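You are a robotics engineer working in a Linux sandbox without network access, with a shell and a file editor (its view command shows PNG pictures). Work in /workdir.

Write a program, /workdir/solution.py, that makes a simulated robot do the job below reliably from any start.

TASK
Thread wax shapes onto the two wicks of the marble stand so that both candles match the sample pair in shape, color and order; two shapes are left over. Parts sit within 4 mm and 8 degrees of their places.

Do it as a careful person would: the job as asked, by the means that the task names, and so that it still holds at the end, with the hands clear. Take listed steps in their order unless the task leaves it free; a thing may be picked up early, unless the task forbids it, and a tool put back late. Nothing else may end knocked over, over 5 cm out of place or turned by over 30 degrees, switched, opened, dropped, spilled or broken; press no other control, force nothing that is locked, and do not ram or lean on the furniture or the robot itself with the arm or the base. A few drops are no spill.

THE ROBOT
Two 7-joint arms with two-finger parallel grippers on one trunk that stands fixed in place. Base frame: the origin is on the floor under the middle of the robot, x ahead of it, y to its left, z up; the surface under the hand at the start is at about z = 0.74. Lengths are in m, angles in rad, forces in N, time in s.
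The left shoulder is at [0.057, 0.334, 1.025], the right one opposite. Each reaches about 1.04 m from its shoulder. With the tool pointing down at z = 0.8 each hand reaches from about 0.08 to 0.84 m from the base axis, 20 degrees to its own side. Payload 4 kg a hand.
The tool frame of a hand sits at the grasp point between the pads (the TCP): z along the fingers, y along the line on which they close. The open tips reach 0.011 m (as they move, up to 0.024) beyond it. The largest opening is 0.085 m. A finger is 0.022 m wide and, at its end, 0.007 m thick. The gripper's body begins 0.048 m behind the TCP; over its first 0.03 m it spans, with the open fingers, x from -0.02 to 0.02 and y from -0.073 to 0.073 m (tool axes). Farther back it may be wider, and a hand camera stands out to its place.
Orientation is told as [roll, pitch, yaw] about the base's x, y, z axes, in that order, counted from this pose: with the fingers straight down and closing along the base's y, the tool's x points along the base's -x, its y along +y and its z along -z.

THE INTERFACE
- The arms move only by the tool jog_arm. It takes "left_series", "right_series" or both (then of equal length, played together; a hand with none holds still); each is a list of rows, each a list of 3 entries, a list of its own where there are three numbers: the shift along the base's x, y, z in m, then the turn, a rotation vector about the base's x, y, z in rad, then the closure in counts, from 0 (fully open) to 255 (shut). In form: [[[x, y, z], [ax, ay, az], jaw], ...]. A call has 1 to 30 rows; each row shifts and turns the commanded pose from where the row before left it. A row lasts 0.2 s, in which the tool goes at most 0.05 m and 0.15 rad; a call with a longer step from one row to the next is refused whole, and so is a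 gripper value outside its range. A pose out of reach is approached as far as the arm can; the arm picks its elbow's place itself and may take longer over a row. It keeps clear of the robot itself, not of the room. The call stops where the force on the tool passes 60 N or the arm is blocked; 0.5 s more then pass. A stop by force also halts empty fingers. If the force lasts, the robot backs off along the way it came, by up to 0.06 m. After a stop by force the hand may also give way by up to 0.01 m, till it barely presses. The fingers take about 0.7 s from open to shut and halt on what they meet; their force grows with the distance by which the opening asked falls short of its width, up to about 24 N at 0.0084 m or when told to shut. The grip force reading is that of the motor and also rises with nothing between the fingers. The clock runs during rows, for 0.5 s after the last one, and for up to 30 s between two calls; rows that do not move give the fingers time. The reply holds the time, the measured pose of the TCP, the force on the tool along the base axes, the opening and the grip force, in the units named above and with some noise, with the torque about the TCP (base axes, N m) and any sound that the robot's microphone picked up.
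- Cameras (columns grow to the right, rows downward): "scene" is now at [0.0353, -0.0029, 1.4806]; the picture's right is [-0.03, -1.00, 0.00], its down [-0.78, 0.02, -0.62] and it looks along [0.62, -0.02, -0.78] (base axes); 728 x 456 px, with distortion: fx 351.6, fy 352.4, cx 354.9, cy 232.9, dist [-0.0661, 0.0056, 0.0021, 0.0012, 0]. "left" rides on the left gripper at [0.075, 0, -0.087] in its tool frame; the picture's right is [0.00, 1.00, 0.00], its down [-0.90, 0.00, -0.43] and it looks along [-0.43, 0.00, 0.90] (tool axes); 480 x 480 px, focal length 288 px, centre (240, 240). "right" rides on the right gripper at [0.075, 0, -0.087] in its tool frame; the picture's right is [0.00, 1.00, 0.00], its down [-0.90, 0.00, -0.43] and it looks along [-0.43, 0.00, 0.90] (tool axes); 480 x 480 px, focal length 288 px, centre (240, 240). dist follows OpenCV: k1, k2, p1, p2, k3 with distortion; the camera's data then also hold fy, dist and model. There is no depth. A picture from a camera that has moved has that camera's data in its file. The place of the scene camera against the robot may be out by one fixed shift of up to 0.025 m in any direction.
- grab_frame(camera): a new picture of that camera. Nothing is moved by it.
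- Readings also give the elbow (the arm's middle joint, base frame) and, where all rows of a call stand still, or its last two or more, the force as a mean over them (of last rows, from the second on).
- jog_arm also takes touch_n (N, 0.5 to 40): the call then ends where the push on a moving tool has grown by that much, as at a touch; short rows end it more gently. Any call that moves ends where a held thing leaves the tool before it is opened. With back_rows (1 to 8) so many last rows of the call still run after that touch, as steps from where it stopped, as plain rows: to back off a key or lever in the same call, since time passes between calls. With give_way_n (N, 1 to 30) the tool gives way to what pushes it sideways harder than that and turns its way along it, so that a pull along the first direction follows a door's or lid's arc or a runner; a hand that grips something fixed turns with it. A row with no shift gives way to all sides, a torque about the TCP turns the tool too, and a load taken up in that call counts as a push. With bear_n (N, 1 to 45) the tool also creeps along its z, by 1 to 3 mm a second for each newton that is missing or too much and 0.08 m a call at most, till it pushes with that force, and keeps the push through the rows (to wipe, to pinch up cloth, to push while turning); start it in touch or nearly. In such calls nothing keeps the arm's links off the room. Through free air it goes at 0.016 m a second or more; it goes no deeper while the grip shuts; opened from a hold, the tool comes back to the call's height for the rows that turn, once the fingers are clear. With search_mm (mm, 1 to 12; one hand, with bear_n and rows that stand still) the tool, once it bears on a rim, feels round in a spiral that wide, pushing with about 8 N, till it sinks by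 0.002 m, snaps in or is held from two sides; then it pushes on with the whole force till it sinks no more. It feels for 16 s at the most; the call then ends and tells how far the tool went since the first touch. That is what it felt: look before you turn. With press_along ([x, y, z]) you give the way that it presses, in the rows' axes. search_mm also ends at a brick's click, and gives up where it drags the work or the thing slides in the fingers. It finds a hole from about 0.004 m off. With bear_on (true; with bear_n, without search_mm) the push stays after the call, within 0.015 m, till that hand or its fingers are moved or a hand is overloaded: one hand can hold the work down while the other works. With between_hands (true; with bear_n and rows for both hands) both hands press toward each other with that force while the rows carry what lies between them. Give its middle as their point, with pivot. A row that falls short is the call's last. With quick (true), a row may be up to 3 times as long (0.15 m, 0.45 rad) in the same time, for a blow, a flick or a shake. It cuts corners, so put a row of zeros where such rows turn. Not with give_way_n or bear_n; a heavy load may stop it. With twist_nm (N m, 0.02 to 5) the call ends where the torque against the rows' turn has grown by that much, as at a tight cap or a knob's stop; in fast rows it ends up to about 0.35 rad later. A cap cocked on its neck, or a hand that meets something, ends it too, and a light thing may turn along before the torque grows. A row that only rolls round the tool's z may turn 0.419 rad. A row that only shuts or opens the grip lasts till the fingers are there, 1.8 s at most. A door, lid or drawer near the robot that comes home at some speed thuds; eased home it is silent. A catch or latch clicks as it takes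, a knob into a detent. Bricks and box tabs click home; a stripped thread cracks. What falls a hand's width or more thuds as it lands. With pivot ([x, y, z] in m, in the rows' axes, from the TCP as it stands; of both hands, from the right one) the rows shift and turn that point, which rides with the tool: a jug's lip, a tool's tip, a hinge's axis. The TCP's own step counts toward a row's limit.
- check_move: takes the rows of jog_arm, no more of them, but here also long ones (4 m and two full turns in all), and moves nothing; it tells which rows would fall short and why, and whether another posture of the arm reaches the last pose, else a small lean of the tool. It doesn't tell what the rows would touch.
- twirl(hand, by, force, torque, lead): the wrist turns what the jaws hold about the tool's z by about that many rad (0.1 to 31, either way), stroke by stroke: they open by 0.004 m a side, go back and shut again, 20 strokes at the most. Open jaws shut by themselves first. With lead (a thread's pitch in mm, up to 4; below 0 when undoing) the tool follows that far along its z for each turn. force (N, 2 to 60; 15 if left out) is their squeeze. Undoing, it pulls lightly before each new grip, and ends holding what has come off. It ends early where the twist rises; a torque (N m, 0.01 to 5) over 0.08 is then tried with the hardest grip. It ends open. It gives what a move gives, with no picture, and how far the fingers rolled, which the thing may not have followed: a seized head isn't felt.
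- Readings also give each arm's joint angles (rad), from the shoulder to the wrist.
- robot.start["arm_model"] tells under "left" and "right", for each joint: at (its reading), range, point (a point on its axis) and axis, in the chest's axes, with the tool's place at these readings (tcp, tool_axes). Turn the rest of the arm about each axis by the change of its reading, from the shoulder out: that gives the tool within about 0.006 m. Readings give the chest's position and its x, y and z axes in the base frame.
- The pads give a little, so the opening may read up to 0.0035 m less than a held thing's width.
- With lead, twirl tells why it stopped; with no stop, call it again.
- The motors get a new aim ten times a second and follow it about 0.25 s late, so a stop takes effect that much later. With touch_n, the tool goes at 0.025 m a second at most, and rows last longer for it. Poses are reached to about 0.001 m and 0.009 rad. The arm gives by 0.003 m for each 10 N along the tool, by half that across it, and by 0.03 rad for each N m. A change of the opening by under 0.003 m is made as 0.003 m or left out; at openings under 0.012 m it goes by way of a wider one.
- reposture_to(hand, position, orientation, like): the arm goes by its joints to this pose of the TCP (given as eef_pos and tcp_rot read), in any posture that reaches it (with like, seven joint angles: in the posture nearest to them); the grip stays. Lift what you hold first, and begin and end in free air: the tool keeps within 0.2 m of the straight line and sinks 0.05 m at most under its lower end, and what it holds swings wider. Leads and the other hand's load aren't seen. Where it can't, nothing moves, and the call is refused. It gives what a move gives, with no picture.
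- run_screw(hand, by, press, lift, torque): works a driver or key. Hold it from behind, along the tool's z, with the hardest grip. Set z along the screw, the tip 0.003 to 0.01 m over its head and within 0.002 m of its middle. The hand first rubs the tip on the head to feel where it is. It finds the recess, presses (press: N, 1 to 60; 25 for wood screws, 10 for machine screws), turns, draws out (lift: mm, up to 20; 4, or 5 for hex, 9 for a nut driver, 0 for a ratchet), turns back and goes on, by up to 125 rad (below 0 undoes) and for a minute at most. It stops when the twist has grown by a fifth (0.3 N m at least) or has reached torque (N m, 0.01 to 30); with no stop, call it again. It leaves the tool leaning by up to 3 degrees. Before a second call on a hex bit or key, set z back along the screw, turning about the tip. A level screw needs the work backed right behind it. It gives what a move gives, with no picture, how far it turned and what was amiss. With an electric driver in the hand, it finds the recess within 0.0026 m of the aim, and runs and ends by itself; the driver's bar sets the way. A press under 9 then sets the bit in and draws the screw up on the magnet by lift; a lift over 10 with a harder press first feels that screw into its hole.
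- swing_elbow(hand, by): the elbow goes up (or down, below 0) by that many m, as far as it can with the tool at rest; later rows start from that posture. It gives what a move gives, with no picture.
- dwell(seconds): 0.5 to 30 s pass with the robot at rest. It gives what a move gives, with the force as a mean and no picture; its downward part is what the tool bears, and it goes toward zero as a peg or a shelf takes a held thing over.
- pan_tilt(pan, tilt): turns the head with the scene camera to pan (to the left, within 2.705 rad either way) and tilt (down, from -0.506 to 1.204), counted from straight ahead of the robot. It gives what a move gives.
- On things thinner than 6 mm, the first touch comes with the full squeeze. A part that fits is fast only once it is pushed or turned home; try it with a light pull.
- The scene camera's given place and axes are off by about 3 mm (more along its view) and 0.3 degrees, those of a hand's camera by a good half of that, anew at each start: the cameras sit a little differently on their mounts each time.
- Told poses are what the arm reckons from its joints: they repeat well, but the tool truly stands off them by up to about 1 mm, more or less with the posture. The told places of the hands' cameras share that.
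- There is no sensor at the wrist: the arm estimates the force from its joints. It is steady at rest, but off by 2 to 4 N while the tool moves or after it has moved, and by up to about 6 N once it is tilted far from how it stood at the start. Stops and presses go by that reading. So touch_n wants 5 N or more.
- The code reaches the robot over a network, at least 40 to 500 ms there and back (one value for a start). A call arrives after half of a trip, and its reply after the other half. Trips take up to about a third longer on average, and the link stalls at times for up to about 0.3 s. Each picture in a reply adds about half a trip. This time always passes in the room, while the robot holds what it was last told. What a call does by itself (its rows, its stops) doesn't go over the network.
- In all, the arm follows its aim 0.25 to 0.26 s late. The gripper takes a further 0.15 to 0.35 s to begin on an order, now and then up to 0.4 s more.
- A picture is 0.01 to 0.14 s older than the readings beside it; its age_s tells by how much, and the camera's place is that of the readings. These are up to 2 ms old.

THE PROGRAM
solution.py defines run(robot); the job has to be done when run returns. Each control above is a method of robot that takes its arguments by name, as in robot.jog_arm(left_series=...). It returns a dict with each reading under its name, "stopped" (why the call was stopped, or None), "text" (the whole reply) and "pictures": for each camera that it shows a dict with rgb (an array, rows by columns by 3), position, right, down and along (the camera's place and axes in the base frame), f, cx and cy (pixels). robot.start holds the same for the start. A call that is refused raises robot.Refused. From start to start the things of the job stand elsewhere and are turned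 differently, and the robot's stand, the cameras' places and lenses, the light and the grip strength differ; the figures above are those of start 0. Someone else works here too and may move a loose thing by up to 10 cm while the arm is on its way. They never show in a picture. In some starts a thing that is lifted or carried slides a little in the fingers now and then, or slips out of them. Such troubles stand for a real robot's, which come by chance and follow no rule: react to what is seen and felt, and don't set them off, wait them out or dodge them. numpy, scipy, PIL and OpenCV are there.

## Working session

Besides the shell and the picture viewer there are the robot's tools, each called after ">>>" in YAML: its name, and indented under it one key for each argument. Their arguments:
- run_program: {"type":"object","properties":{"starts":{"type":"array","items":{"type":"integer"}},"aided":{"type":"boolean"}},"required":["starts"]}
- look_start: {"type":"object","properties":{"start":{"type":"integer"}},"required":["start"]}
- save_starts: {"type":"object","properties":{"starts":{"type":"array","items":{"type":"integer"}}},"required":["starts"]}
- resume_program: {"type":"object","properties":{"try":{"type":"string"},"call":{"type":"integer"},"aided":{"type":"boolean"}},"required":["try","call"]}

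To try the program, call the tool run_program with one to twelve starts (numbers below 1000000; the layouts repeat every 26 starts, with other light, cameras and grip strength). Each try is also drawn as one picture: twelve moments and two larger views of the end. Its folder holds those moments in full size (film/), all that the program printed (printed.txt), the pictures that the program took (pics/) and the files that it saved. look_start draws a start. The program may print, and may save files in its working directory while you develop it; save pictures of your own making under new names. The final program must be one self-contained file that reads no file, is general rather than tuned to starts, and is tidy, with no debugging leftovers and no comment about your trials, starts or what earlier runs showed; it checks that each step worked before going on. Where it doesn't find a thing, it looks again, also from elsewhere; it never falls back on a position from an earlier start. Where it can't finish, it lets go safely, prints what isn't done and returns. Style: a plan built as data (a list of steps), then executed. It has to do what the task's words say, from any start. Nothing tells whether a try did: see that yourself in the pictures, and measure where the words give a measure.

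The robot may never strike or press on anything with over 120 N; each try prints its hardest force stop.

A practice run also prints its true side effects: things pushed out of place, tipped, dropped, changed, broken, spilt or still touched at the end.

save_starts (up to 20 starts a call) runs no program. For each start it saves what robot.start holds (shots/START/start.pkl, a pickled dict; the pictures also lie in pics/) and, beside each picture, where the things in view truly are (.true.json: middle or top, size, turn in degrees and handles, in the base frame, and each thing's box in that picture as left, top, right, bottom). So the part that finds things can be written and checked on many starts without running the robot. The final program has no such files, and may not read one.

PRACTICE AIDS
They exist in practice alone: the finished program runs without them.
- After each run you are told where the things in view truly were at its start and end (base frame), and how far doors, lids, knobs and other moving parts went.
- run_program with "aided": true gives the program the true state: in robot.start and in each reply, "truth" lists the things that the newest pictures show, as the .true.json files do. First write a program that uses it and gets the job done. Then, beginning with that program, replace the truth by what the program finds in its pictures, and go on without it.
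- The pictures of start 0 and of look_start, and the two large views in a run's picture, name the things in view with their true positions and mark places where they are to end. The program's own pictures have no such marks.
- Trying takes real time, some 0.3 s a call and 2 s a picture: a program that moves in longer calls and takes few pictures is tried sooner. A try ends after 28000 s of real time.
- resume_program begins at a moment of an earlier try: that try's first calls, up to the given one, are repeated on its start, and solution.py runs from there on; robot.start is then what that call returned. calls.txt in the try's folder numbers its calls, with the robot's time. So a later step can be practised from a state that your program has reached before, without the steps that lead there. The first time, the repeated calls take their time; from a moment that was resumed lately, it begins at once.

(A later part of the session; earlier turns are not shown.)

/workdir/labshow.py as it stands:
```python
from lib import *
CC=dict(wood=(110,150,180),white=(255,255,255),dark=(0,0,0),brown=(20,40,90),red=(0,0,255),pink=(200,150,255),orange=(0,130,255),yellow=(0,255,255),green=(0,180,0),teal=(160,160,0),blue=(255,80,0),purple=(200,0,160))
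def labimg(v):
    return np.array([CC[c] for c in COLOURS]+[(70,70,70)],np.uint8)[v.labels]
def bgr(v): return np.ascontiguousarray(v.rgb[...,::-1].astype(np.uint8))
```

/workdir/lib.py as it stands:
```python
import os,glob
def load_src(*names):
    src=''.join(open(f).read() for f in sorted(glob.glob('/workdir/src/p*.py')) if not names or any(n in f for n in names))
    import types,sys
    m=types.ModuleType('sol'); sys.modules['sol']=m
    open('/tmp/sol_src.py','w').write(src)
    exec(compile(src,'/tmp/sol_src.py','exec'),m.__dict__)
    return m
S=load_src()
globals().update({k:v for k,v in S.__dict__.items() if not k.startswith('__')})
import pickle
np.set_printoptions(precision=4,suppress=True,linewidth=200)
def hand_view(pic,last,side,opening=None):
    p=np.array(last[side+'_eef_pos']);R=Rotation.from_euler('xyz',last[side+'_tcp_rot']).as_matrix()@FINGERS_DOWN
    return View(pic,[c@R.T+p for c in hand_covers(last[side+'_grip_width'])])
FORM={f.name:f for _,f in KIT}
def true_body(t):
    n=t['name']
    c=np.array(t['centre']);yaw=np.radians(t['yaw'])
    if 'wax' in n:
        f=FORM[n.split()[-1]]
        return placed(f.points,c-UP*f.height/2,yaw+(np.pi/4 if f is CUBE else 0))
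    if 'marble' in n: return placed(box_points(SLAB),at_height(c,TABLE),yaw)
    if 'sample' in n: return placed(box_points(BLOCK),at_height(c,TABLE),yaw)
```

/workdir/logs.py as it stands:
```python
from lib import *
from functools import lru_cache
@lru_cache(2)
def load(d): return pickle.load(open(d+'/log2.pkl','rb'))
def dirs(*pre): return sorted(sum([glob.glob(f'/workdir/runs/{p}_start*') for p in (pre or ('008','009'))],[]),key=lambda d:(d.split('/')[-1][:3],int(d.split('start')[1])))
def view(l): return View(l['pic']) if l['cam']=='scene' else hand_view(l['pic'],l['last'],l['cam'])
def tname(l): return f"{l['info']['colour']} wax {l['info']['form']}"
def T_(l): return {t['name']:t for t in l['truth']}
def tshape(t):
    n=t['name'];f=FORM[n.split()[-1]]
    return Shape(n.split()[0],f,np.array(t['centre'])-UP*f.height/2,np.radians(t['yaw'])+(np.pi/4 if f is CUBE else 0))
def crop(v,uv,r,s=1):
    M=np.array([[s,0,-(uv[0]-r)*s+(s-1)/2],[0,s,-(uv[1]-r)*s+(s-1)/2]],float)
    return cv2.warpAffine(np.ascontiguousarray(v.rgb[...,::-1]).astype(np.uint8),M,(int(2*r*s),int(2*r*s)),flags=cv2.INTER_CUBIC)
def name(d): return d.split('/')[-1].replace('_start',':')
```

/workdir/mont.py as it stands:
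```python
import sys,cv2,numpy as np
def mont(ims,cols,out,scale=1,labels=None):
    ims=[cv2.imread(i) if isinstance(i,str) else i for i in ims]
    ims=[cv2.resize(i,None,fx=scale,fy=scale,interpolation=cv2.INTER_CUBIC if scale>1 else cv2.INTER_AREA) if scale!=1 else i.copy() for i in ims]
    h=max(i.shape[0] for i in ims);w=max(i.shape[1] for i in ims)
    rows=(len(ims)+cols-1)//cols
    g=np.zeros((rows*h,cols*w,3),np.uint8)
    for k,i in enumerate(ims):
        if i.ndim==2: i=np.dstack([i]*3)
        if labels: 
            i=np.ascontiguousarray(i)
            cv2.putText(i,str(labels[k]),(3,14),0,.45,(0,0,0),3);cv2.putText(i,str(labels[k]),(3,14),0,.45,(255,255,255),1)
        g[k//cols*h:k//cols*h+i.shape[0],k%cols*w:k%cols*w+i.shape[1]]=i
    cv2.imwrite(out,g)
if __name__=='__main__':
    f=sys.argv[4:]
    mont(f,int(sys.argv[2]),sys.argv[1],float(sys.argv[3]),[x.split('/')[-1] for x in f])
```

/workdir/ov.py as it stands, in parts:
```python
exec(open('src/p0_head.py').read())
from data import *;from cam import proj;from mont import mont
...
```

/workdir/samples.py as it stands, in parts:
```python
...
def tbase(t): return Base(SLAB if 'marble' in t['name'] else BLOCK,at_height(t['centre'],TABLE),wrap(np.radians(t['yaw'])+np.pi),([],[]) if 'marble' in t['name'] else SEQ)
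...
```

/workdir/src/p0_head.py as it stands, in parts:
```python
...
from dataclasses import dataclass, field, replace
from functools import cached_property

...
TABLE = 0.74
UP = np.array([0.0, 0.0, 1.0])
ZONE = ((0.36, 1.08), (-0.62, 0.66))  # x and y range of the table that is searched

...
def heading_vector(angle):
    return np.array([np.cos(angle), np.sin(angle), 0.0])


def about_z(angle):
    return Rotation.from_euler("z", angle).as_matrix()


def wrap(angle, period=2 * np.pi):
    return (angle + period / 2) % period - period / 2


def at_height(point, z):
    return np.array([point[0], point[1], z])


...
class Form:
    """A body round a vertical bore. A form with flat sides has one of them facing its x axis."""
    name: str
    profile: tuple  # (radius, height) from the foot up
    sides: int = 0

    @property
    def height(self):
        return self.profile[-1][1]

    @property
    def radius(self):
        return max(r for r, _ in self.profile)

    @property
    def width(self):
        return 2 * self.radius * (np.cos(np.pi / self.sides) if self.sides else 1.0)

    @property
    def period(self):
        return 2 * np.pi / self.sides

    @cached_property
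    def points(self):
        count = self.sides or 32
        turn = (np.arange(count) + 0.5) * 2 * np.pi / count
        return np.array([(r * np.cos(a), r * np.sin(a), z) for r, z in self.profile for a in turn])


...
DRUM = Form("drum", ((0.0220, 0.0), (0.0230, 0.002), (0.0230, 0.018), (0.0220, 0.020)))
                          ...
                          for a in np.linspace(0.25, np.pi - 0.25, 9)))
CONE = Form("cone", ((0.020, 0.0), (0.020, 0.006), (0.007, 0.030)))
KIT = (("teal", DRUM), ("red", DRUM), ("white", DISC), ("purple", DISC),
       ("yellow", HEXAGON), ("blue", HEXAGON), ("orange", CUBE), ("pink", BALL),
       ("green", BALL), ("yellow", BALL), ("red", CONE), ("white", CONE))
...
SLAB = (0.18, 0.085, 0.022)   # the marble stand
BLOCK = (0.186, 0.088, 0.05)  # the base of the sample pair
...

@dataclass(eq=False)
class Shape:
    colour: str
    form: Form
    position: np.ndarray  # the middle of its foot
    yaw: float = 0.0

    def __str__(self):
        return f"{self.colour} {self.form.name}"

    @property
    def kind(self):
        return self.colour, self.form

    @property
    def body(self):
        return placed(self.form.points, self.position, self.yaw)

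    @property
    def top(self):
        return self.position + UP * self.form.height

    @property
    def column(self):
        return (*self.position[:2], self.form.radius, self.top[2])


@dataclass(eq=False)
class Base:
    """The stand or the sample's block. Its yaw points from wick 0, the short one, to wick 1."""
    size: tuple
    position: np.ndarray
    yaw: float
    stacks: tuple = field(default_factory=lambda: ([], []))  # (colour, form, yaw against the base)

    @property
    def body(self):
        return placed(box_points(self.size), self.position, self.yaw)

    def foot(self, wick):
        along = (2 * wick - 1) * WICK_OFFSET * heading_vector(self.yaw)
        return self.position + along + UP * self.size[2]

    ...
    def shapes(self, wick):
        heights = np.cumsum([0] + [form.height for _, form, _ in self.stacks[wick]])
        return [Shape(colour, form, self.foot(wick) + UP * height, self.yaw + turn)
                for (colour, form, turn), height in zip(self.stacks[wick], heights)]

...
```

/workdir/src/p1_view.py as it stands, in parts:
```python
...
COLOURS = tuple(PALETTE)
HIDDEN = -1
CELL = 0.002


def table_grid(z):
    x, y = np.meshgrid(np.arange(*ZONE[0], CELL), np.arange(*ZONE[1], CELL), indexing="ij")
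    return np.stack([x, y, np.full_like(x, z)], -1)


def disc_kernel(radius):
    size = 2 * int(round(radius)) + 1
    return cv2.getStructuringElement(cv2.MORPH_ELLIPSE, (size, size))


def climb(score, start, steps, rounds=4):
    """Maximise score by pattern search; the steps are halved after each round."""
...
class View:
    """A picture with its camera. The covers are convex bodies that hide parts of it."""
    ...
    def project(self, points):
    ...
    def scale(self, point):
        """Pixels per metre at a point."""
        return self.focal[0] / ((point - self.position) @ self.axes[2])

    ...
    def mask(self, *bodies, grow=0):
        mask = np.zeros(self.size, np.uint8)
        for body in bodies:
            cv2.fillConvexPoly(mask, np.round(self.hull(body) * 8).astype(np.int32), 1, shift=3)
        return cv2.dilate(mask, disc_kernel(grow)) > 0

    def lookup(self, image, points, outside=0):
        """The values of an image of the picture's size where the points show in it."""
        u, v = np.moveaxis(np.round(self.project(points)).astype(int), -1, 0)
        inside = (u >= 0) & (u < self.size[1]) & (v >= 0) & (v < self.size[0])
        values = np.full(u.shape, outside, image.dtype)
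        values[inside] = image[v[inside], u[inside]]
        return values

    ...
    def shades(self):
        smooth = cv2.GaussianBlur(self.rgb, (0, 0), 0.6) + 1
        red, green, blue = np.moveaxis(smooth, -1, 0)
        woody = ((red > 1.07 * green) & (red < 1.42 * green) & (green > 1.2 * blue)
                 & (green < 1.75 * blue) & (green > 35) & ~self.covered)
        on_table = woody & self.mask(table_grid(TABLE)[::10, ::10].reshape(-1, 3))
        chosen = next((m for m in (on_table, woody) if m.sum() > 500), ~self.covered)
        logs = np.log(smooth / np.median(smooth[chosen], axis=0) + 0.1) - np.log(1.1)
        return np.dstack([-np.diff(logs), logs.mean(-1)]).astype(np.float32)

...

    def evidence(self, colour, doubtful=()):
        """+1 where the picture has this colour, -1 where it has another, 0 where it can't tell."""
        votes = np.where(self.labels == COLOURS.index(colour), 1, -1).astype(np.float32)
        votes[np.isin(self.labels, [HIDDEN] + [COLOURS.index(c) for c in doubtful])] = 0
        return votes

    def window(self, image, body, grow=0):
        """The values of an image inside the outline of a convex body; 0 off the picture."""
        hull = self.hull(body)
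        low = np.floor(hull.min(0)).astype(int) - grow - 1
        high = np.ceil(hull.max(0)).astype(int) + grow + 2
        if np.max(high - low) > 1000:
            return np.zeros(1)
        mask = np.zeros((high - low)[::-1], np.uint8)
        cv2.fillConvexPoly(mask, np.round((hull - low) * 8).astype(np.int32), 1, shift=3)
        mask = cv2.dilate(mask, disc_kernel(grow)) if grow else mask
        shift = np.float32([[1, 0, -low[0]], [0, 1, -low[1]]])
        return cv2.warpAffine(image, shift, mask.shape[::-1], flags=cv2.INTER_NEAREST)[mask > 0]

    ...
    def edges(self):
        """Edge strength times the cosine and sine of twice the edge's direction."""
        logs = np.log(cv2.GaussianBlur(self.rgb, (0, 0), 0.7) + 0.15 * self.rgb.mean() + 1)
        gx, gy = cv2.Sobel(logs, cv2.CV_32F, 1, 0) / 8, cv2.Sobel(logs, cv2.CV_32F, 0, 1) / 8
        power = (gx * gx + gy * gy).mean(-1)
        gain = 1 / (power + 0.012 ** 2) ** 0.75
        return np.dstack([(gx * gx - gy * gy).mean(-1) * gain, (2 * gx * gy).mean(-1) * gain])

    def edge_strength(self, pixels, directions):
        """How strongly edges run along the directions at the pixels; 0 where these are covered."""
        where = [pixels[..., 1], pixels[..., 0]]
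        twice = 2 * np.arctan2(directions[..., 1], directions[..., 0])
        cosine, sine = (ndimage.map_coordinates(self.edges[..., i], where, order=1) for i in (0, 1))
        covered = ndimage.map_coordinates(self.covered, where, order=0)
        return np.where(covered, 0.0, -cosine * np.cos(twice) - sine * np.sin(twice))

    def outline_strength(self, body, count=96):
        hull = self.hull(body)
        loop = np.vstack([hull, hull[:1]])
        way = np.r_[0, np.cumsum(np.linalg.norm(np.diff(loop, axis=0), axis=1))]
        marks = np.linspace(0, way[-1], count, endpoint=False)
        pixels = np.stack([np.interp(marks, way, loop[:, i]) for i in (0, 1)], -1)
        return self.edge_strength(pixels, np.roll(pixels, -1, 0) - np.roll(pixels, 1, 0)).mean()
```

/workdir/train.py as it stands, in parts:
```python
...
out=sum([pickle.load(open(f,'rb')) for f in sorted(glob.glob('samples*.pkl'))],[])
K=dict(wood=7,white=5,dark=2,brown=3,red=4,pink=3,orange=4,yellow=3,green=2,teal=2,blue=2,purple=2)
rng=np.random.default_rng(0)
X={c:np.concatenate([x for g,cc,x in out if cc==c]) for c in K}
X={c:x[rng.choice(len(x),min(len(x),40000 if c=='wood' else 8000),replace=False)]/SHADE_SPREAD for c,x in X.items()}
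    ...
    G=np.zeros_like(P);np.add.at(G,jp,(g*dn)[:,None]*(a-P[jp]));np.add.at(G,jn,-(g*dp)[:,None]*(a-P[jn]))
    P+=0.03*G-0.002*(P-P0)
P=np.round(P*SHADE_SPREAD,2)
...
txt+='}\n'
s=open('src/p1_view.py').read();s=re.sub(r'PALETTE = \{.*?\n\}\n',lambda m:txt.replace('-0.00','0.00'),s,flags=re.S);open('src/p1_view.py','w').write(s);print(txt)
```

View /workdir/v/a.png

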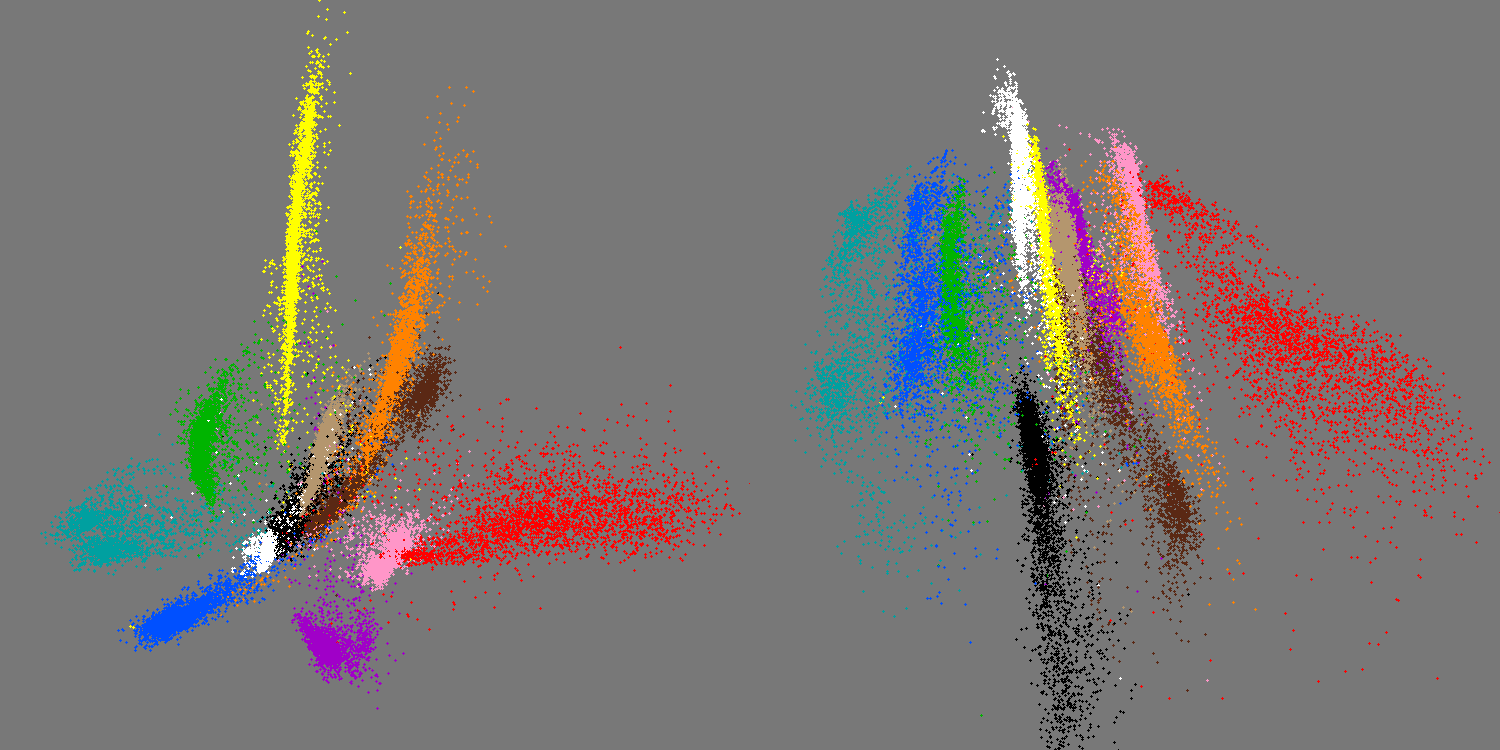

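```bash
cd /workdir && python - <<'E'
s=open('train.py').read()
s=s.replace("X={c:np.concatenate([x for g,cc,x in out if cc==c]) for c in K}","""out=[o[:3] for o in out if len(o[2])>=8]
X={c:np.concatenate([x for g,cc,x in out if cc==c]) for c in K}
from scipy.spatial import cKDTree
BOX=dict(wood=(-.06,.13,-.2,.5),white=(-.2,.0,-.4,.0),brown=(0,.4,-.25,.6),red=(.22,2,-.5,.2),pink=(.1,.35,-.45,-.05),orange=(.07,.5,-.15,2),yellow=(-.15,.12,.1,2),green=(-.4,-.12,-.15,.5),teal=(-1,-.22,-.35,.1),blue=(-.6,-.17,-.8,-.28),purple=(-.1,.2,-.9,-.38),dark=(-1,1,-1,1))
for c,x in X.items():
    b=BOX[c];k=(x[:,0]>b[0])&(x[:,0]<b[1])&(x[:,1]>b[2])&(x[:,1]<b[3])
    if c=='white': k&=x[:,2]>-.7
    X[c]=x[k]""")
s=s.replace("K=dict(wood=7,white=5,dark=2,brown=3,red=4,pink=3,orange=4,yellow=3,green=2,teal=2,blue=2,purple=2)","K=dict(wood=6,white=3,dark=3,brown=3,red=5,pink=3,orange=4,yellow=3,green=2,teal=2,blue=2,purple=2)")
s=s.replace("P+=0.03*G-0.002*(P-P0)","P+=0.03*G-0.01*(P-P0)")
open('train.py','w').write(s)
E
python train.py
```

```text
wood    close 0.991 hover 0.994 sample 0.999 scene 0.992 stand 0.993 verify 0.992 wick 0.993 {}
white   close 0.944 hover 0.953 sample 0.957 scene 0.943 stand 0.982 verify 0.978 wick 0.975 {'wood': 0.016}
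dark    close 0.978 hover 0.986 sample 0.955 stand 0.994 verify 0.991 wick 0.994 {'brown': 0.009}
brown   close 0.892 hover 0.874 sample 0.833 scene 0.779 stand 0.863 verify 0.914 wick 0.893 {'wood': 0.023, 'dark': 0.011}
red     close 0.957 hover 0.953 sample 0.971 scene 0.790 stand 0.926 verify 0.932 wick 0.859 {'brown': 0.006, 'pink': 0.023}
pink    close 0.957 hover 0.971 sample 0.920 scene 0.979 stand 0.970 verify 0.971 wick 0.968 {}
orange  close 0.960 hover 0.908 sample 0.943 scene 0.838 stand 0.910 verify 0.895 wick 0.916 {'wood': 0.011, 'brown': 0.021}
yellow  close 0.996 hover 0.958 sample 0.840 scene 0.998 stand 0.926 verify 0.976 wick 0.969 {'wood': 0.016}
green   close 0.991 hover 0.954 sample 0.883 scene 0.926 stand 0.955 verify 0.955 wick 0.962 {'white': 0.005}
teal    close 0.956 hover 0.874 sample 0.852 scene 0.824 stand 0.902 verify 0.883 wick 0.932 {'green': 0.044, 'blue': 0.013}
blue    close 0.973 hover 0.927 sample 0.886 scene 0.898 stand 0.949 verify 0.947 wick 0.949 {'white': 0.004}
purple  close 0.992 hover 0.933 sample 0.788 scene 0.924 stand 0.958 verify 0.962 wick 0.970 {}
PALETTE = {
    "wood": ((0.00, -0.03, 0.08), (-0.02, -0.08, 0.07), (0.01, 0.03, 0.00),
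             (0.00, 0.00, -0.11), (0.02, 0.09, -0.14), (0.04, 0.15, -0.41)),
    "white": ((-0.12, -0.25, 0.44), (-0.10, -0.22, 0.17), (-0.07, -0.16, -0.21)),
    "dark": ((-0.08, -0.20, -0.79), (-0.05, -0.14, -1.19), (0.02, -0.01, -1.70)),
    "brown": ((0.05, -0.13, -0.33), (0.12, 0.03, -0.74), (0.26, 0.24, -1.06)),
    "red": ((0.31, -0.26, 0.15), (0.46, -0.15, -0.32), (0.60, -0.13, -0.47),
            (0.74, -0.14, -0.56), (0.90, -0.13, -0.71)),
    "pink": ((0.17, -0.31, 0.23), (0.15, -0.21, -0.02), (0.22, -0.23, -0.14)),
    "orange": ((0.15, 0.09, -0.01), (0.20, 0.31, -0.25), (0.25, 0.52, -0.44),
               (0.31, 0.83, -0.65)),
    "yellow": ((-0.06, 0.36, 0.25), (-0.05, 0.69, 0.08), (-0.02, 1.05, -0.30)),
    "green": ((-0.28, 0.03, 0.01), (-0.26, 0.17, -0.36)),
    "teal": ((-0.47, -0.23, -0.03), (-0.55, -0.15, -0.62)),
    "blue": ((-0.37, -0.50, -0.21), (-0.26, -0.43, -0.28)),
    "purple": ((0.02, -0.56, 0.11), (0.10, -0.56, -0.25)),
}
```

```bash
cd /workdir && python - <<'E'
from logs import *
from labshow import *
from mont import mont
ims=[]
for s in (3,8,11):
    log,calls=load(f'/workdir/runs/009_start{s}')
    v=view(log[0]);ims+= [bgr(v)[60:330,130:600],labimg(v)[60:330,130:600]]
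    v=view([l for l in log if l['tag']=='sample'][0]);ims+=[np.hstack([bgr(v)[20:290,125:360],labimg(v)[20:290,125:360]])]
mont(ims,3,'v/a.png',1.1)
E
```

```text
(no output)
```

View /workdir/v/a.png

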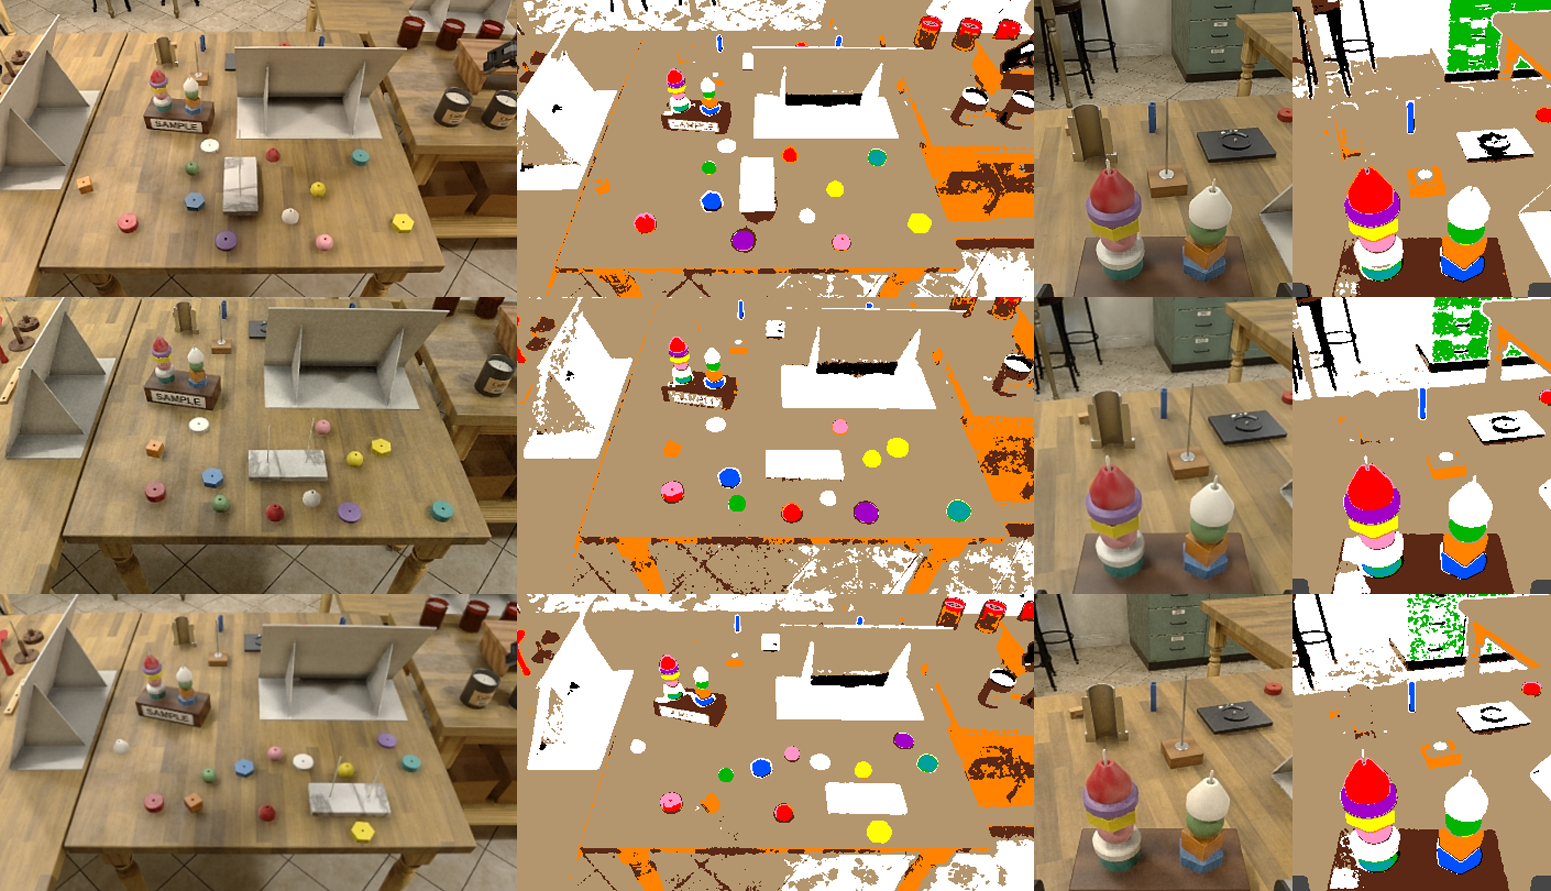

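```bash
cd /workdir && python - <<'E'
from logs import *
from labshow import *
from mont import mont
ims=[];labs=[]
for s in (3,11):
    log,calls=load(f'/workdir/runs/009_start{s}')
    for tag,k in(('sample',0),('stand',0),('wick',0),('wick',-1),('verify',3),('verify',-1)):
        l=[l for l in log if l['tag']==tag][k];ims.append(bgr(view(l)));labs.append(f'{s} {tag}')
mont(ims,4,'v/a.png',.8,labs)
E
```

```text
(no output)
```

View /workdir/v/a.png

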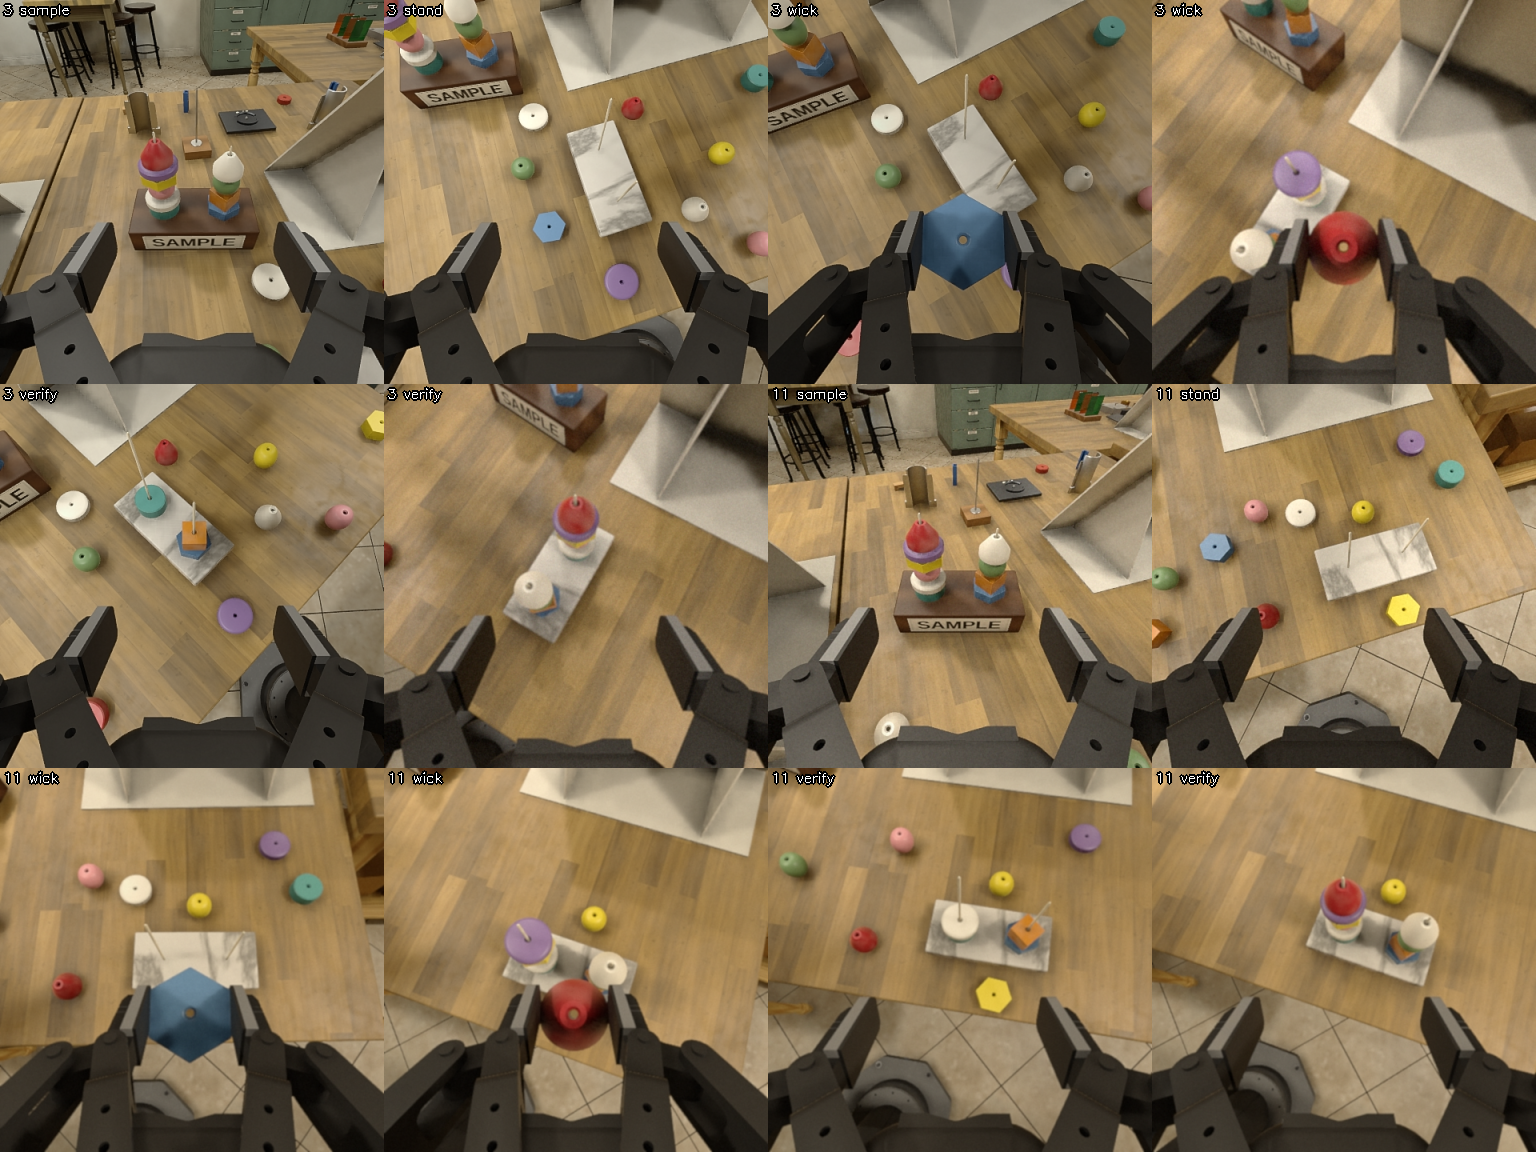

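```bash
cd /workdir && python - <<'E'
s=open('src/p0_head.py').read()
a=s.index('@dataclass(eq=False)\nclass Shape');b=s.index('@dataclass(eq=False)\nclass Base')
s=s[:a]+'''@dataclass(eq=False)
class Shape:
    colour: str
    form: Form
    position: np.ndarray  # the middle of its foot, were it upright
    yaw: float = 0.0
    lean: np.ndarray = field(default_factory=lambda: np.zeros(3))  # a turn about its middle

    def __str__(self):
        return f"{self.colour} {self.form.name}"

    @property
    def kind(self):
        return self.colour, self.form

    def place(self, points):
        """Where points of its form are."""
        middle = UP * self.form.height / 2
        turn = cv2.Rodrigues(self.lean)[0] @ about_z(self.yaw)
        return (points - middle) @ turn.T + middle + self.position

    @cached_property
    def body(self):
        return self.place(self.form.points)

    @property
    def column(self):
        radius = np.linalg.norm((self.body - self.position)[:, :2], axis=1).max()
        return (*self.position[:2], radius, self.body[:, 2].max())

    def tipped(self, angle, yaw):
        """The shape on the same ground, tipped over by an angle toward the yaw."""
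        shape = replace(self, yaw=yaw, lean=angle * heading_vector(yaw + np.pi / 2))
        rise = self.body[:, 2].min() - shape.body[:, 2].min()
        return replace(shape, position=shape.position + UP * rise)


'''+s[b:]
s=s.replace('''def about_z(angle):
    return Rotation.from_euler("z", angle).as_matrix()
''','''def about_z(angle):
    s, c = np.sin(angle), np.cos(angle)
    return np.array([[c, -s, 0], [s, c, 0], [0, 0, 1]])
''')
s=s.replace('''def wrap(angle''','''def circle(radius, z, count=24):
    turn = (np.arange(count) + 0.5) * 2 * np.pi / count
    return np.stack([radius * np.cos(turn), radius * np.sin(turn), np.full(count, z)], -1)


def wrap(angle''')
s=s.replace('''        count = self.sides or 32
        turn = (np.arange(count) + 0.5) * 2 * np.pi / count
        return np.array([(r * np.cos(a), r * np.sin(a), z) for r, z in self.profile for a in turn])
''','''        return np.vstack([circle(r, z, self.sides or 32) for r, z in self.profile])
''')
s=s.replace("    sides: int = 0\n","    sides: int = 0\n    rests: tuple = (np.pi / 2,)  # the angles by which it can lie tipped over\n")
s=s.replace('(0.007, 0.030)))','(0.007, 0.030)), rests=(2.07, np.pi))')
s=s.replace("ZONE = ((0.36, 1.08), (-0.62, 0.66))","ZONE = ((0.34, 1.06), (-0.6, 0.64))")
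s=s.replace('''    def foot(self, wick):''','''    def ground(self, point):
        """The height of the base or of the table, whichever is under a point."""
        local = np.abs((point - self.position) @ about_z(self.yaw))
        return TABLE + self.size[2] * all(local[:2] < np.array(self.size[:2]) / 2)

    def foot(self, wick):''')
open('src/p0_head.py','w').write(s)
s=open('src/p1_view.py').read()
a=s.index('    def window(');b=s.index('    @cached_property\n    def edges')
s=s[:a]+'''    def overlap(self, votes, body, rim=0.012):
        """How well a body's outline fits a patch of the colour with these votes, from 0 to 1."""
        hull, rim = self.hull(body), int(np.clip(rim * self.scale(body.mean(0)), 2, 40))
        low = np.floor(hull.min(0)).astype(int) - rim - 1
        size = np.ceil(hull.max(0)).astype(int) + rim + 2 - low
        if size.max() > 700:
            return 0.0
        zones, corners = np.zeros(size[::-1], np.uint8), np.round((hull - low) * 8).astype(np.int32)
        cv2.polylines(zones, [corners], True, 1, 2 * rim, shift=3)
        cv2.fillConvexPoly(zones, corners, 2, shift=3)
        shift = np.float32([[1, 0, -low[0]], [0, 1, -low[1]]])
        window = cv2.warpAffine(votes, shift, zones.shape[::-1], flags=cv2.INTER_NEAREST)
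        inside, spill = window[zones == 2], np.sum(window[zones == 1] > 0)
        return np.sum(inside > 0) / (np.sum(inside != 0) + 0.3 * np.sum(inside == 0) + spill + 1)

'''+s[b:]
a=s.index('    def edge_strength')
s=s[:a]+'''    def edge_strength(self, pixels, directions):
        """How strongly edges run along the directions at the pixels; 0 where these are covered."""
        where = [pixels[..., 1], pixels[..., 0]]
        twice = 2 * np.arctan2(directions[..., 1], directions[..., 0])
        cosine, sine = (ndimage.map_coordinates(part, where, order=1) for part in self.edges)
        covered = ndimage.map_coordinates(self.covered, where, order=0)
        return np.where(covered, 0.0, -cosine * np.cos(twice) - sine * np.sin(twice))

    def loop_strength(self, pixels):
        return self.edge_strength(pixels, np.roll(pixels, -1, 0) - np.roll(pixels, 1, 0))

    def outline_strength(self, body, count=120):
        hull = self.hull(body)
        loop = np.vstack([hull, hull[:1]])
        way = np.r_[0, np.cumsum(np.linalg.norm(np.diff(loop, axis=0), axis=1))]
        marks = np.linspace(0, way[-1], count, endpoint=False)
        pixels = np.stack([np.interp(marks, way, loop[:, i]) for i in (0, 1)], -1)
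        return self.loop_strength(pixels).mean()
'''
s=s.replace("return np.dstack([(gx * gx - gy * gy).mean(-1) * gain, (2 * gx * gy).mean(-1) * gain])","return (gx * gx - gy * gy).mean(-1) * gain, (2 * gx * gy).mean(-1) * gain")
s=s.replace('''    def evidence(self, colour, doubtful=()):
        """+1 where the picture has this colour, -1 where it has another, 0 where it can't tell."""
        votes = np.where(self.labels == COLOURS.index(colour), 1, -1).astype(np.float32)
        votes[np.isin(self.labels, [HIDDEN] + [COLOURS.index(c) for c in doubtful])] = 0
        return votes
''','''    def votes(self, colour, doubtful=(), ignored=()):
        """+1 where the picture has this colour, -1 where it has another, 0 where it can't tell."""
        votes = np.where(self.labels == COLOURS.index(colour), 1, -1).astype(np.float32)
        unsure = [HIDDEN] + [COLOURS.index(other) for other in doubtful if other != colour]
        votes[np.isin(self.labels, unsure) | self.mask(*ignored, grow=2)] = 0
        return votes
''')
s=s.replace("CELL = 0.002","CELL = 0.004")
s=s.replace("table_grid(TABLE)[::10, ::10]","table_grid(TABLE)[::5, ::5]")
s=s.replace("    @cached_property\n    def shades","    def from_above(self, image, z):\n        \"\"\"An image of the picture's size, laid onto the table's grid at a height.\"\"\"\n        pixels = self.project(table_grid(z)).astype(np.float32)\n        return cv2.remap(image, pixels, None, cv2.INTER_NEAREST)\n\n    @cached_property\n    def shades")
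a=s.index('    def lookup');b=s.index('    def from_above');s=s[:a]+s[b:]
s=s.replace("def table_grid(z):","@cache\ndef table_grid(z):")
open('src/p1_view.py','w').write(s)
s=open('src/p0_head.py').read().replace("import cached_property","import cache, cached_property");open('src/p0_head.py','w').write(s)
E
cat > src/p2_find.py <<'E'


# ---------------------------------------------------------------- finding things

WAX_COLOURS = tuple(dict.fromkeys(colour for colour, _ in KIT))
GLARE = {"red": ("pink",), "orange": ("brown",), "teal": ("green",)}  # how else a colour may show


def fitted(thing, score, shift, turn=0.0, rise=0.0):
    """Shift, turn and raise a thing to where it scores best; returns it with that score."""
    def moved(by):
        return replace(thing, position=thing.position + by[:3], yaw=thing.yaw + by[3])
    by, best = climb(lambda by: score(moved(by)), np.zeros(4), (shift, shift, rise, turn))
    return moved(by), best


def fit_shape(shape, score, shift, rise=0.0):
    if not shape.form.sides:
        return fitted(shape, score, shift, rise=rise)
    shape, _ = fitted(shape, score, shift)
    turns = np.linspace(0, shape.form.period, 8, endpoint=False)
    shape = max((replace(shape, yaw=shape.yaw + turn) for turn in turns), key=score)
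    return fitted(shape, score, shift / 2, 0.08, rise)


def patches(plan, inner, outer):
    """For each cell how well a patch round it fills the inner kernel and spares the outer one."""
    inside = cv2.filter2D(plan, -1, inner / inner.sum(dtype=np.float32))
    return inside - 2 * cv2.filter2D(np.maximum(plan, 0), -1, outer / outer.sum(dtype=np.float32))


def peaks(response, count, least):
    """The places on the table, 3 cm apart or more, where a response is greatest."""
    response, places = response.copy(), []
    while len(places) < count and response.max() > least:
        i, j = np.unravel_index(response.argmax(), response.shape)
        places.append(table_grid(TABLE)[i, j])
        cv2.circle(response, (int(j), int(i)), int(0.03 / CELL), -9, -1)
    return places


def wax_votes(view, colour, bases):
    ignored = [shape.body for base in bases for wick in (0, 1) for shape in base.shapes(wick)]
    ignored += [base.body for base in bases if colour == "white"]
    return view.votes(colour, GLARE.get(colour, ()), ignored)


def find_shapes(view, kinds, bases):
    """The loose shapes of these kinds that a picture shows."""
    inner, outer = disc_kernel(0.014 / CELL), disc_kernel(0.044 / CELL)
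    outer[3:-3, 3:-3] -= disc_kernel(0.044 / CELL - 3)
    fits = []
    for colour in dict.fromkeys(colour for colour, _ in kinds):
        votes = wax_votes(view, colour, bases)
        for place in peaks(patches(view.from_above(votes, TABLE + 0.016), inner, outer), 3, 0.05):
            place = at_height(place, max([TABLE] + [base.ground(place) for base in bases]))
            fits += [fit_shape(Shape(colour, form, place), lambda s: view.overlap(votes, s.body), 0.004)
                     for kind_colour, form in kinds if kind_colour == colour]
    found = []
    for shape, score in sorted(fits, key=lambda fit: -fit[1]):
        taken = any(other.kind == shape.kind or np.linalg.norm(other.position - shape.position) < 0.025
                    for other in found)
        if score > 0.5 and not taken:
            found.append(shape)
    return found


def base_votes(view, size):
    if size == SLAB:
        return view.votes("white", WAX_COLOURS)
    return view.votes("brown", WAX_COLOURS + ("dark",))


def find_base(view, size):
    """The stand or the sample's block, with its yaw known up to half a turn; None if not seen."""
    votes = base_votes(view, size)
    plan = view.from_above(votes, TABLE + 0.7 * size[2])
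    cells = np.moveaxis(np.mgrid[-32:33, -32:33], 0, -1) * CELL
    yaws, responses = np.radians(np.arange(0, 180, 10)), []
    for yaw in yaws:
        beyond = (np.abs(cells @ about_z(yaw)[:2, :2]) - np.array(size[:2]) / 2).max(-1)
        responses.append(patches(plan, beyond < 0, (beyond > 0.008) & (beyond < 0.024)))
    fits = []
    for place in peaks(np.max(responses, axis=0), 4, -0.4):
        def score(base):
            return view.overlap(votes, base.body)
        fits.append(fitted(max((Base(size, place, yaw) for yaw in yaws), key=score), score, 0.008, 0.1))
    base, best = max(fits, key=lambda fit: fit[1], default=(None, 0))
    return base if best > 0.55 else None


def refit_base(views, base):
    """A base, placed by hand camera pictures; None if they don't show it near its place."""
    votes = [base_votes(view, base.size) for view in views]
    base, best = fitted(base, lambda b: np.mean([view.overlap(v, b.body)
                                                 for view, v in zip(views, votes)]), 0.008, 0.08)
    if best < 0.55:
        return None
    return fitted(base, lambda b: sum(view.outline_strength(b.body) for view in views), 0.001, 0.015)[0]


def find_displays(view, bases):
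    """Columns for the large pale things round the work, taken to be as tall as a standing leaflet."""
    pale = view.from_above(view.votes("white", ignored=[base.body for base in bases]), TABLE) > 0
    pale = cv2.morphologyEx(pale.astype(np.uint8), cv2.MORPH_OPEN, np.ones((5, 5), np.uint8))
    patch, count = ndimage.label(pale)
    areas = np.bincount(patch.ravel(), minlength=count + 1) * CELL ** 2
    large = (patch > 0) & (areas[patch] > 0.008) & (table_grid(TABLE)[..., 0] > 0.55)
    return [(x, y, 0.008, TABLE + 0.27) for x, y, _ in table_grid(TABLE)[::4, ::4][large[::4, ::4]]]
E
cat > t_scene.py <<'E'
from samples import *
import time
res=[]
items=[]
for d in dirs():
    log,_=load(d);T={}
    for l in log[:6][::-1]: T.update(T_(l))
    items.append((name(d),log[0]['pic'],T))
for d in sorted(glob.glob('runs/007_*')):
    if d.endswith('t21'): continue
    log=pickle.load(open(d+'/log.pkl','rb'));T={}
    for tag,c,r,last in log: T.update({t['name']:t for t in r['truth']})
    items.append((name(d),log[0][2]['pictures']['scene'],T))
from labshow import bgr
from mont import mont
ims=[]
for n,pic,T in items:
    t0=time.time();v=View(pic);st=find_base(v,SLAB);sa=find_base(v,BLOCK);B=[b for b in(st,sa) if b]
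    if sa: sa.stacks=([('red',DRUM,0)]*7,)*2
    sh=find_shapes(v,KIT,B);D=find_displays(v,B)
    E={str(s):(s.position-tshape(T[f'{s.colour} wax {s.form.name}']).position)[:2] for s in sh};m=np.median(list(E.values()),0)
    def be(b,k):
        if not b: return None
        if k not in T: return '?'
        t=tbase(T[k]);return np.round((b.position-t.position)[:2]*1e3-m*1e3).tolist(),round(np.degrees(wrap(b.yaw-t.yaw,np.pi)))
    ye=[round(np.degrees(wrap(s.yaw-tshape(T[f'{s.colour} wax {s.form.name}']).yaw,s.form.period))) for s in sh if s.form.sides]
    print(n,len(sh),np.round(m*1e3),'stand',be(st,'marble candle stand'),'sample',be(sa,'sample candle pair'),{k:np.round((e-m)*1e3).tolist() for k,e in E.items() if np.linalg.norm(e-m)>.012},[f'{c} {f.name}' for c,f in KIT if f'{c} {f.name}' not in E],ye,len(D),round(time.time()-t0,1))
    im=bgr(v)
    for b in B+sh: cv2.polylines(im,[np.round(v.hull(b.body)).astype(np.int32)],True,(0,255,0),1)
    for x,y,r,z in D: cv2.circle(im,tuple(np.round(v.project(np.array([x,y,TABLE]))).astype(int).tolist()),1,(0,0,255),-1)
    ims.append(im[60:350,100:620])
mont(ims[:12],3,'v/a.png',1)
E
python t_scene.py
```

```text
008:2 12 [1. 3.] stand ([6.0, -1.0], 1) sample ([-6.0, -3.0], -3) {'red cone': [-225.0, 471.0], 'red drum': [219.0, -466.0]} [] [6, -4, 4] 559 1.2
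008:21 12 [-1. -7.] stand ([4.0, -2.0], 1) sample ([-254.0, -778.0], -2) {} [] [3, -7, 23] 615 1.3
009:0 12 [-11. -11.] stand ([1.0, 0.0], 0) sample ([-290.0, -723.0], 23) {} [] [5, -23, 1] 562 1.2
009:1 12 [ 3. -7.] stand ([1.0, -1.0], -6) sample ([-314.0, -734.0], -12) {'red cone': [31.0, 478.0], 'red drum': [-24.0, -477.0]} [] [-5, 9, -2] 552 1.3
009:3 12 [ 2. 10.] stand ([13.0, 1.0], 1) sample ([-257.0, -750.0], 19) {'red cone': [-223.0, 351.0], 'orange cube': [-304.0, -152.0], 'red drum': [215.0, -351.0]} [] [3, 6, 25] 510 1.2
009:4 12 [5. 6.] stand ([10.0, -1.0], 1) sample ([-0.0, -1.0], 0) {'red cone': [-16.0, 374.0], 'red drum': [13.0, -371.0]} [] [7, 24, 17] 533 1.2
009:5 12 [1. 1.] stand ([8.0, 0.0], -3) sample ([-192.0, -784.0], 29) {'red drum': [501.0, 36.0], 'red cone': [-43.0, 621.0]} [] [-2, 4, 9] 532 1.3
009:7 12 [ 6. -2.] stand ([3.0, -3.0], 1) sample ([-258.0, -699.0], 12) {'red drum': [562.0, -53.0], 'red cone': [-30.0, 143.0], 'orange cube': [84.0, -196.0]} [] [3, -13, 43] 603 1.3
009:8 12 [-14. -14.] stand ([76.0, 588.0], 0) sample ([-249.0, -811.0], 8) {} [] [-3, 16, -10] 430 1.3
009:9 11 [4. 0.] stand ([8.0, 1.0], -4) sample ([-274.0, -731.0], -33) {'orange cube': [372.0, -233.0]} ['red drum'] [11, -13, 22] 585 1.2
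009:10 12 [-12.   6.] stand ([5.0, -1.0], 1) sample ([-299.0, -757.0], -7) {'red cone': [8.0, 307.0], 'orange cube': [-272.0, -46.0], 'red drum': [-1.0, -304.0]} [] [3, -26, -3] 552 1.3
009:11 11 [-5. -5.] stand ([6.0, -1.0], 1) sample ([-245.0, -820.0], -12) {} ['red drum'] [5, -6, 23] 553 1.3
009:12 12 [ 5. -3.] stand ([6.0, 1.0], -1) sample ([-252.0, -751.0], 14) {'red cone': [44.0, 224.0], 'red drum': [554.0, 9.0]} [] [2, -3, 15] 586 1.4
009:13 12 [-11.   8.] stand ([174.0, 121.0], -83) sample ([-224.0, -826.0], -2) {'red drum': [500.0, 94.0], 'red cone': [-57.0, 632.0]} [] [-2, -11, 1] 547 1.2
007:1 11 [ 2. -6.] stand ([2.0, 0.0], 1) sample ([-322.0, -733.0], 28) {} ['red drum'] [1, 14, 3] 551 1.2
007:11 12 [-6. -5.] stand ([9.0, -1.0], 0) sample ([-242.0, -818.0], 34) {} [] [-3, -2, 18] 515 1.3
007:13 12 [-11.   8.] stand ([172.0, 120.0], -85) sample ([-221.0, -826.0], -11) {'red drum': [500.0, 96.0]} [] [-11, -18, 2] 552 1.3
007:14 12 [  6. -11.] stand ([2.0, -0.0], 2) sample ([0.0, -1.0], 0) {} [] [-3, 18, -1] 598 1.3
007:17 12 [  4. -13.] stand ([5.0, 1.0], 1) sample ([-255.0, -719.0], 5) {'red cone': [-185.0, 601.0], 'red drum': [180.0, -598.0]} [] [-8, 0, -7] 529 1.2
007:2 12 [-0.  2.] stand ([6.0, -1.0], 0) sample ([-1.0, -2.0], -2) {} [] [3, 9, 8] 549 1.2
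007:20 12 [ -4. -17.] stand ([-6.0, -0.0], -2) sample ([-310.0, -711.0], 46) {} [] [-11, -4, 0] 585 1.3
007:22 12 [-1. 10.] stand ([8.0, -1.0], -1) sample ([-263.0, -759.0], -6) {} [] [-5, -2, 7] 620 1.3
007:5 12 [2. 0.] stand ([7.0, 1.0], -3) sample ([-193.0, -768.0], 23) {'red drum': [503.0, 38.0], 'white disc': [216.0, 265.0]} [] [-2, 8, 3] 531 1.1
007:6 12 [ 2. -8.] stand ([2.0, 0.0], -2) sample ([-2.0, -3.0], -3) {'red cone': [33.0, 487.0], 'red drum': [-31.0, -490.0]} [] [2, 3, -19] 478 1.3
007:7 12 [ 7. -5.] stand ([-3.0, 0.0], 1) sample ([-246.0, -712.0], 1) {'red drum': [560.0, -46.0], 'orange cube': [-550.0, -34.0]} [] [3, -20, 14] 595 1.3
```

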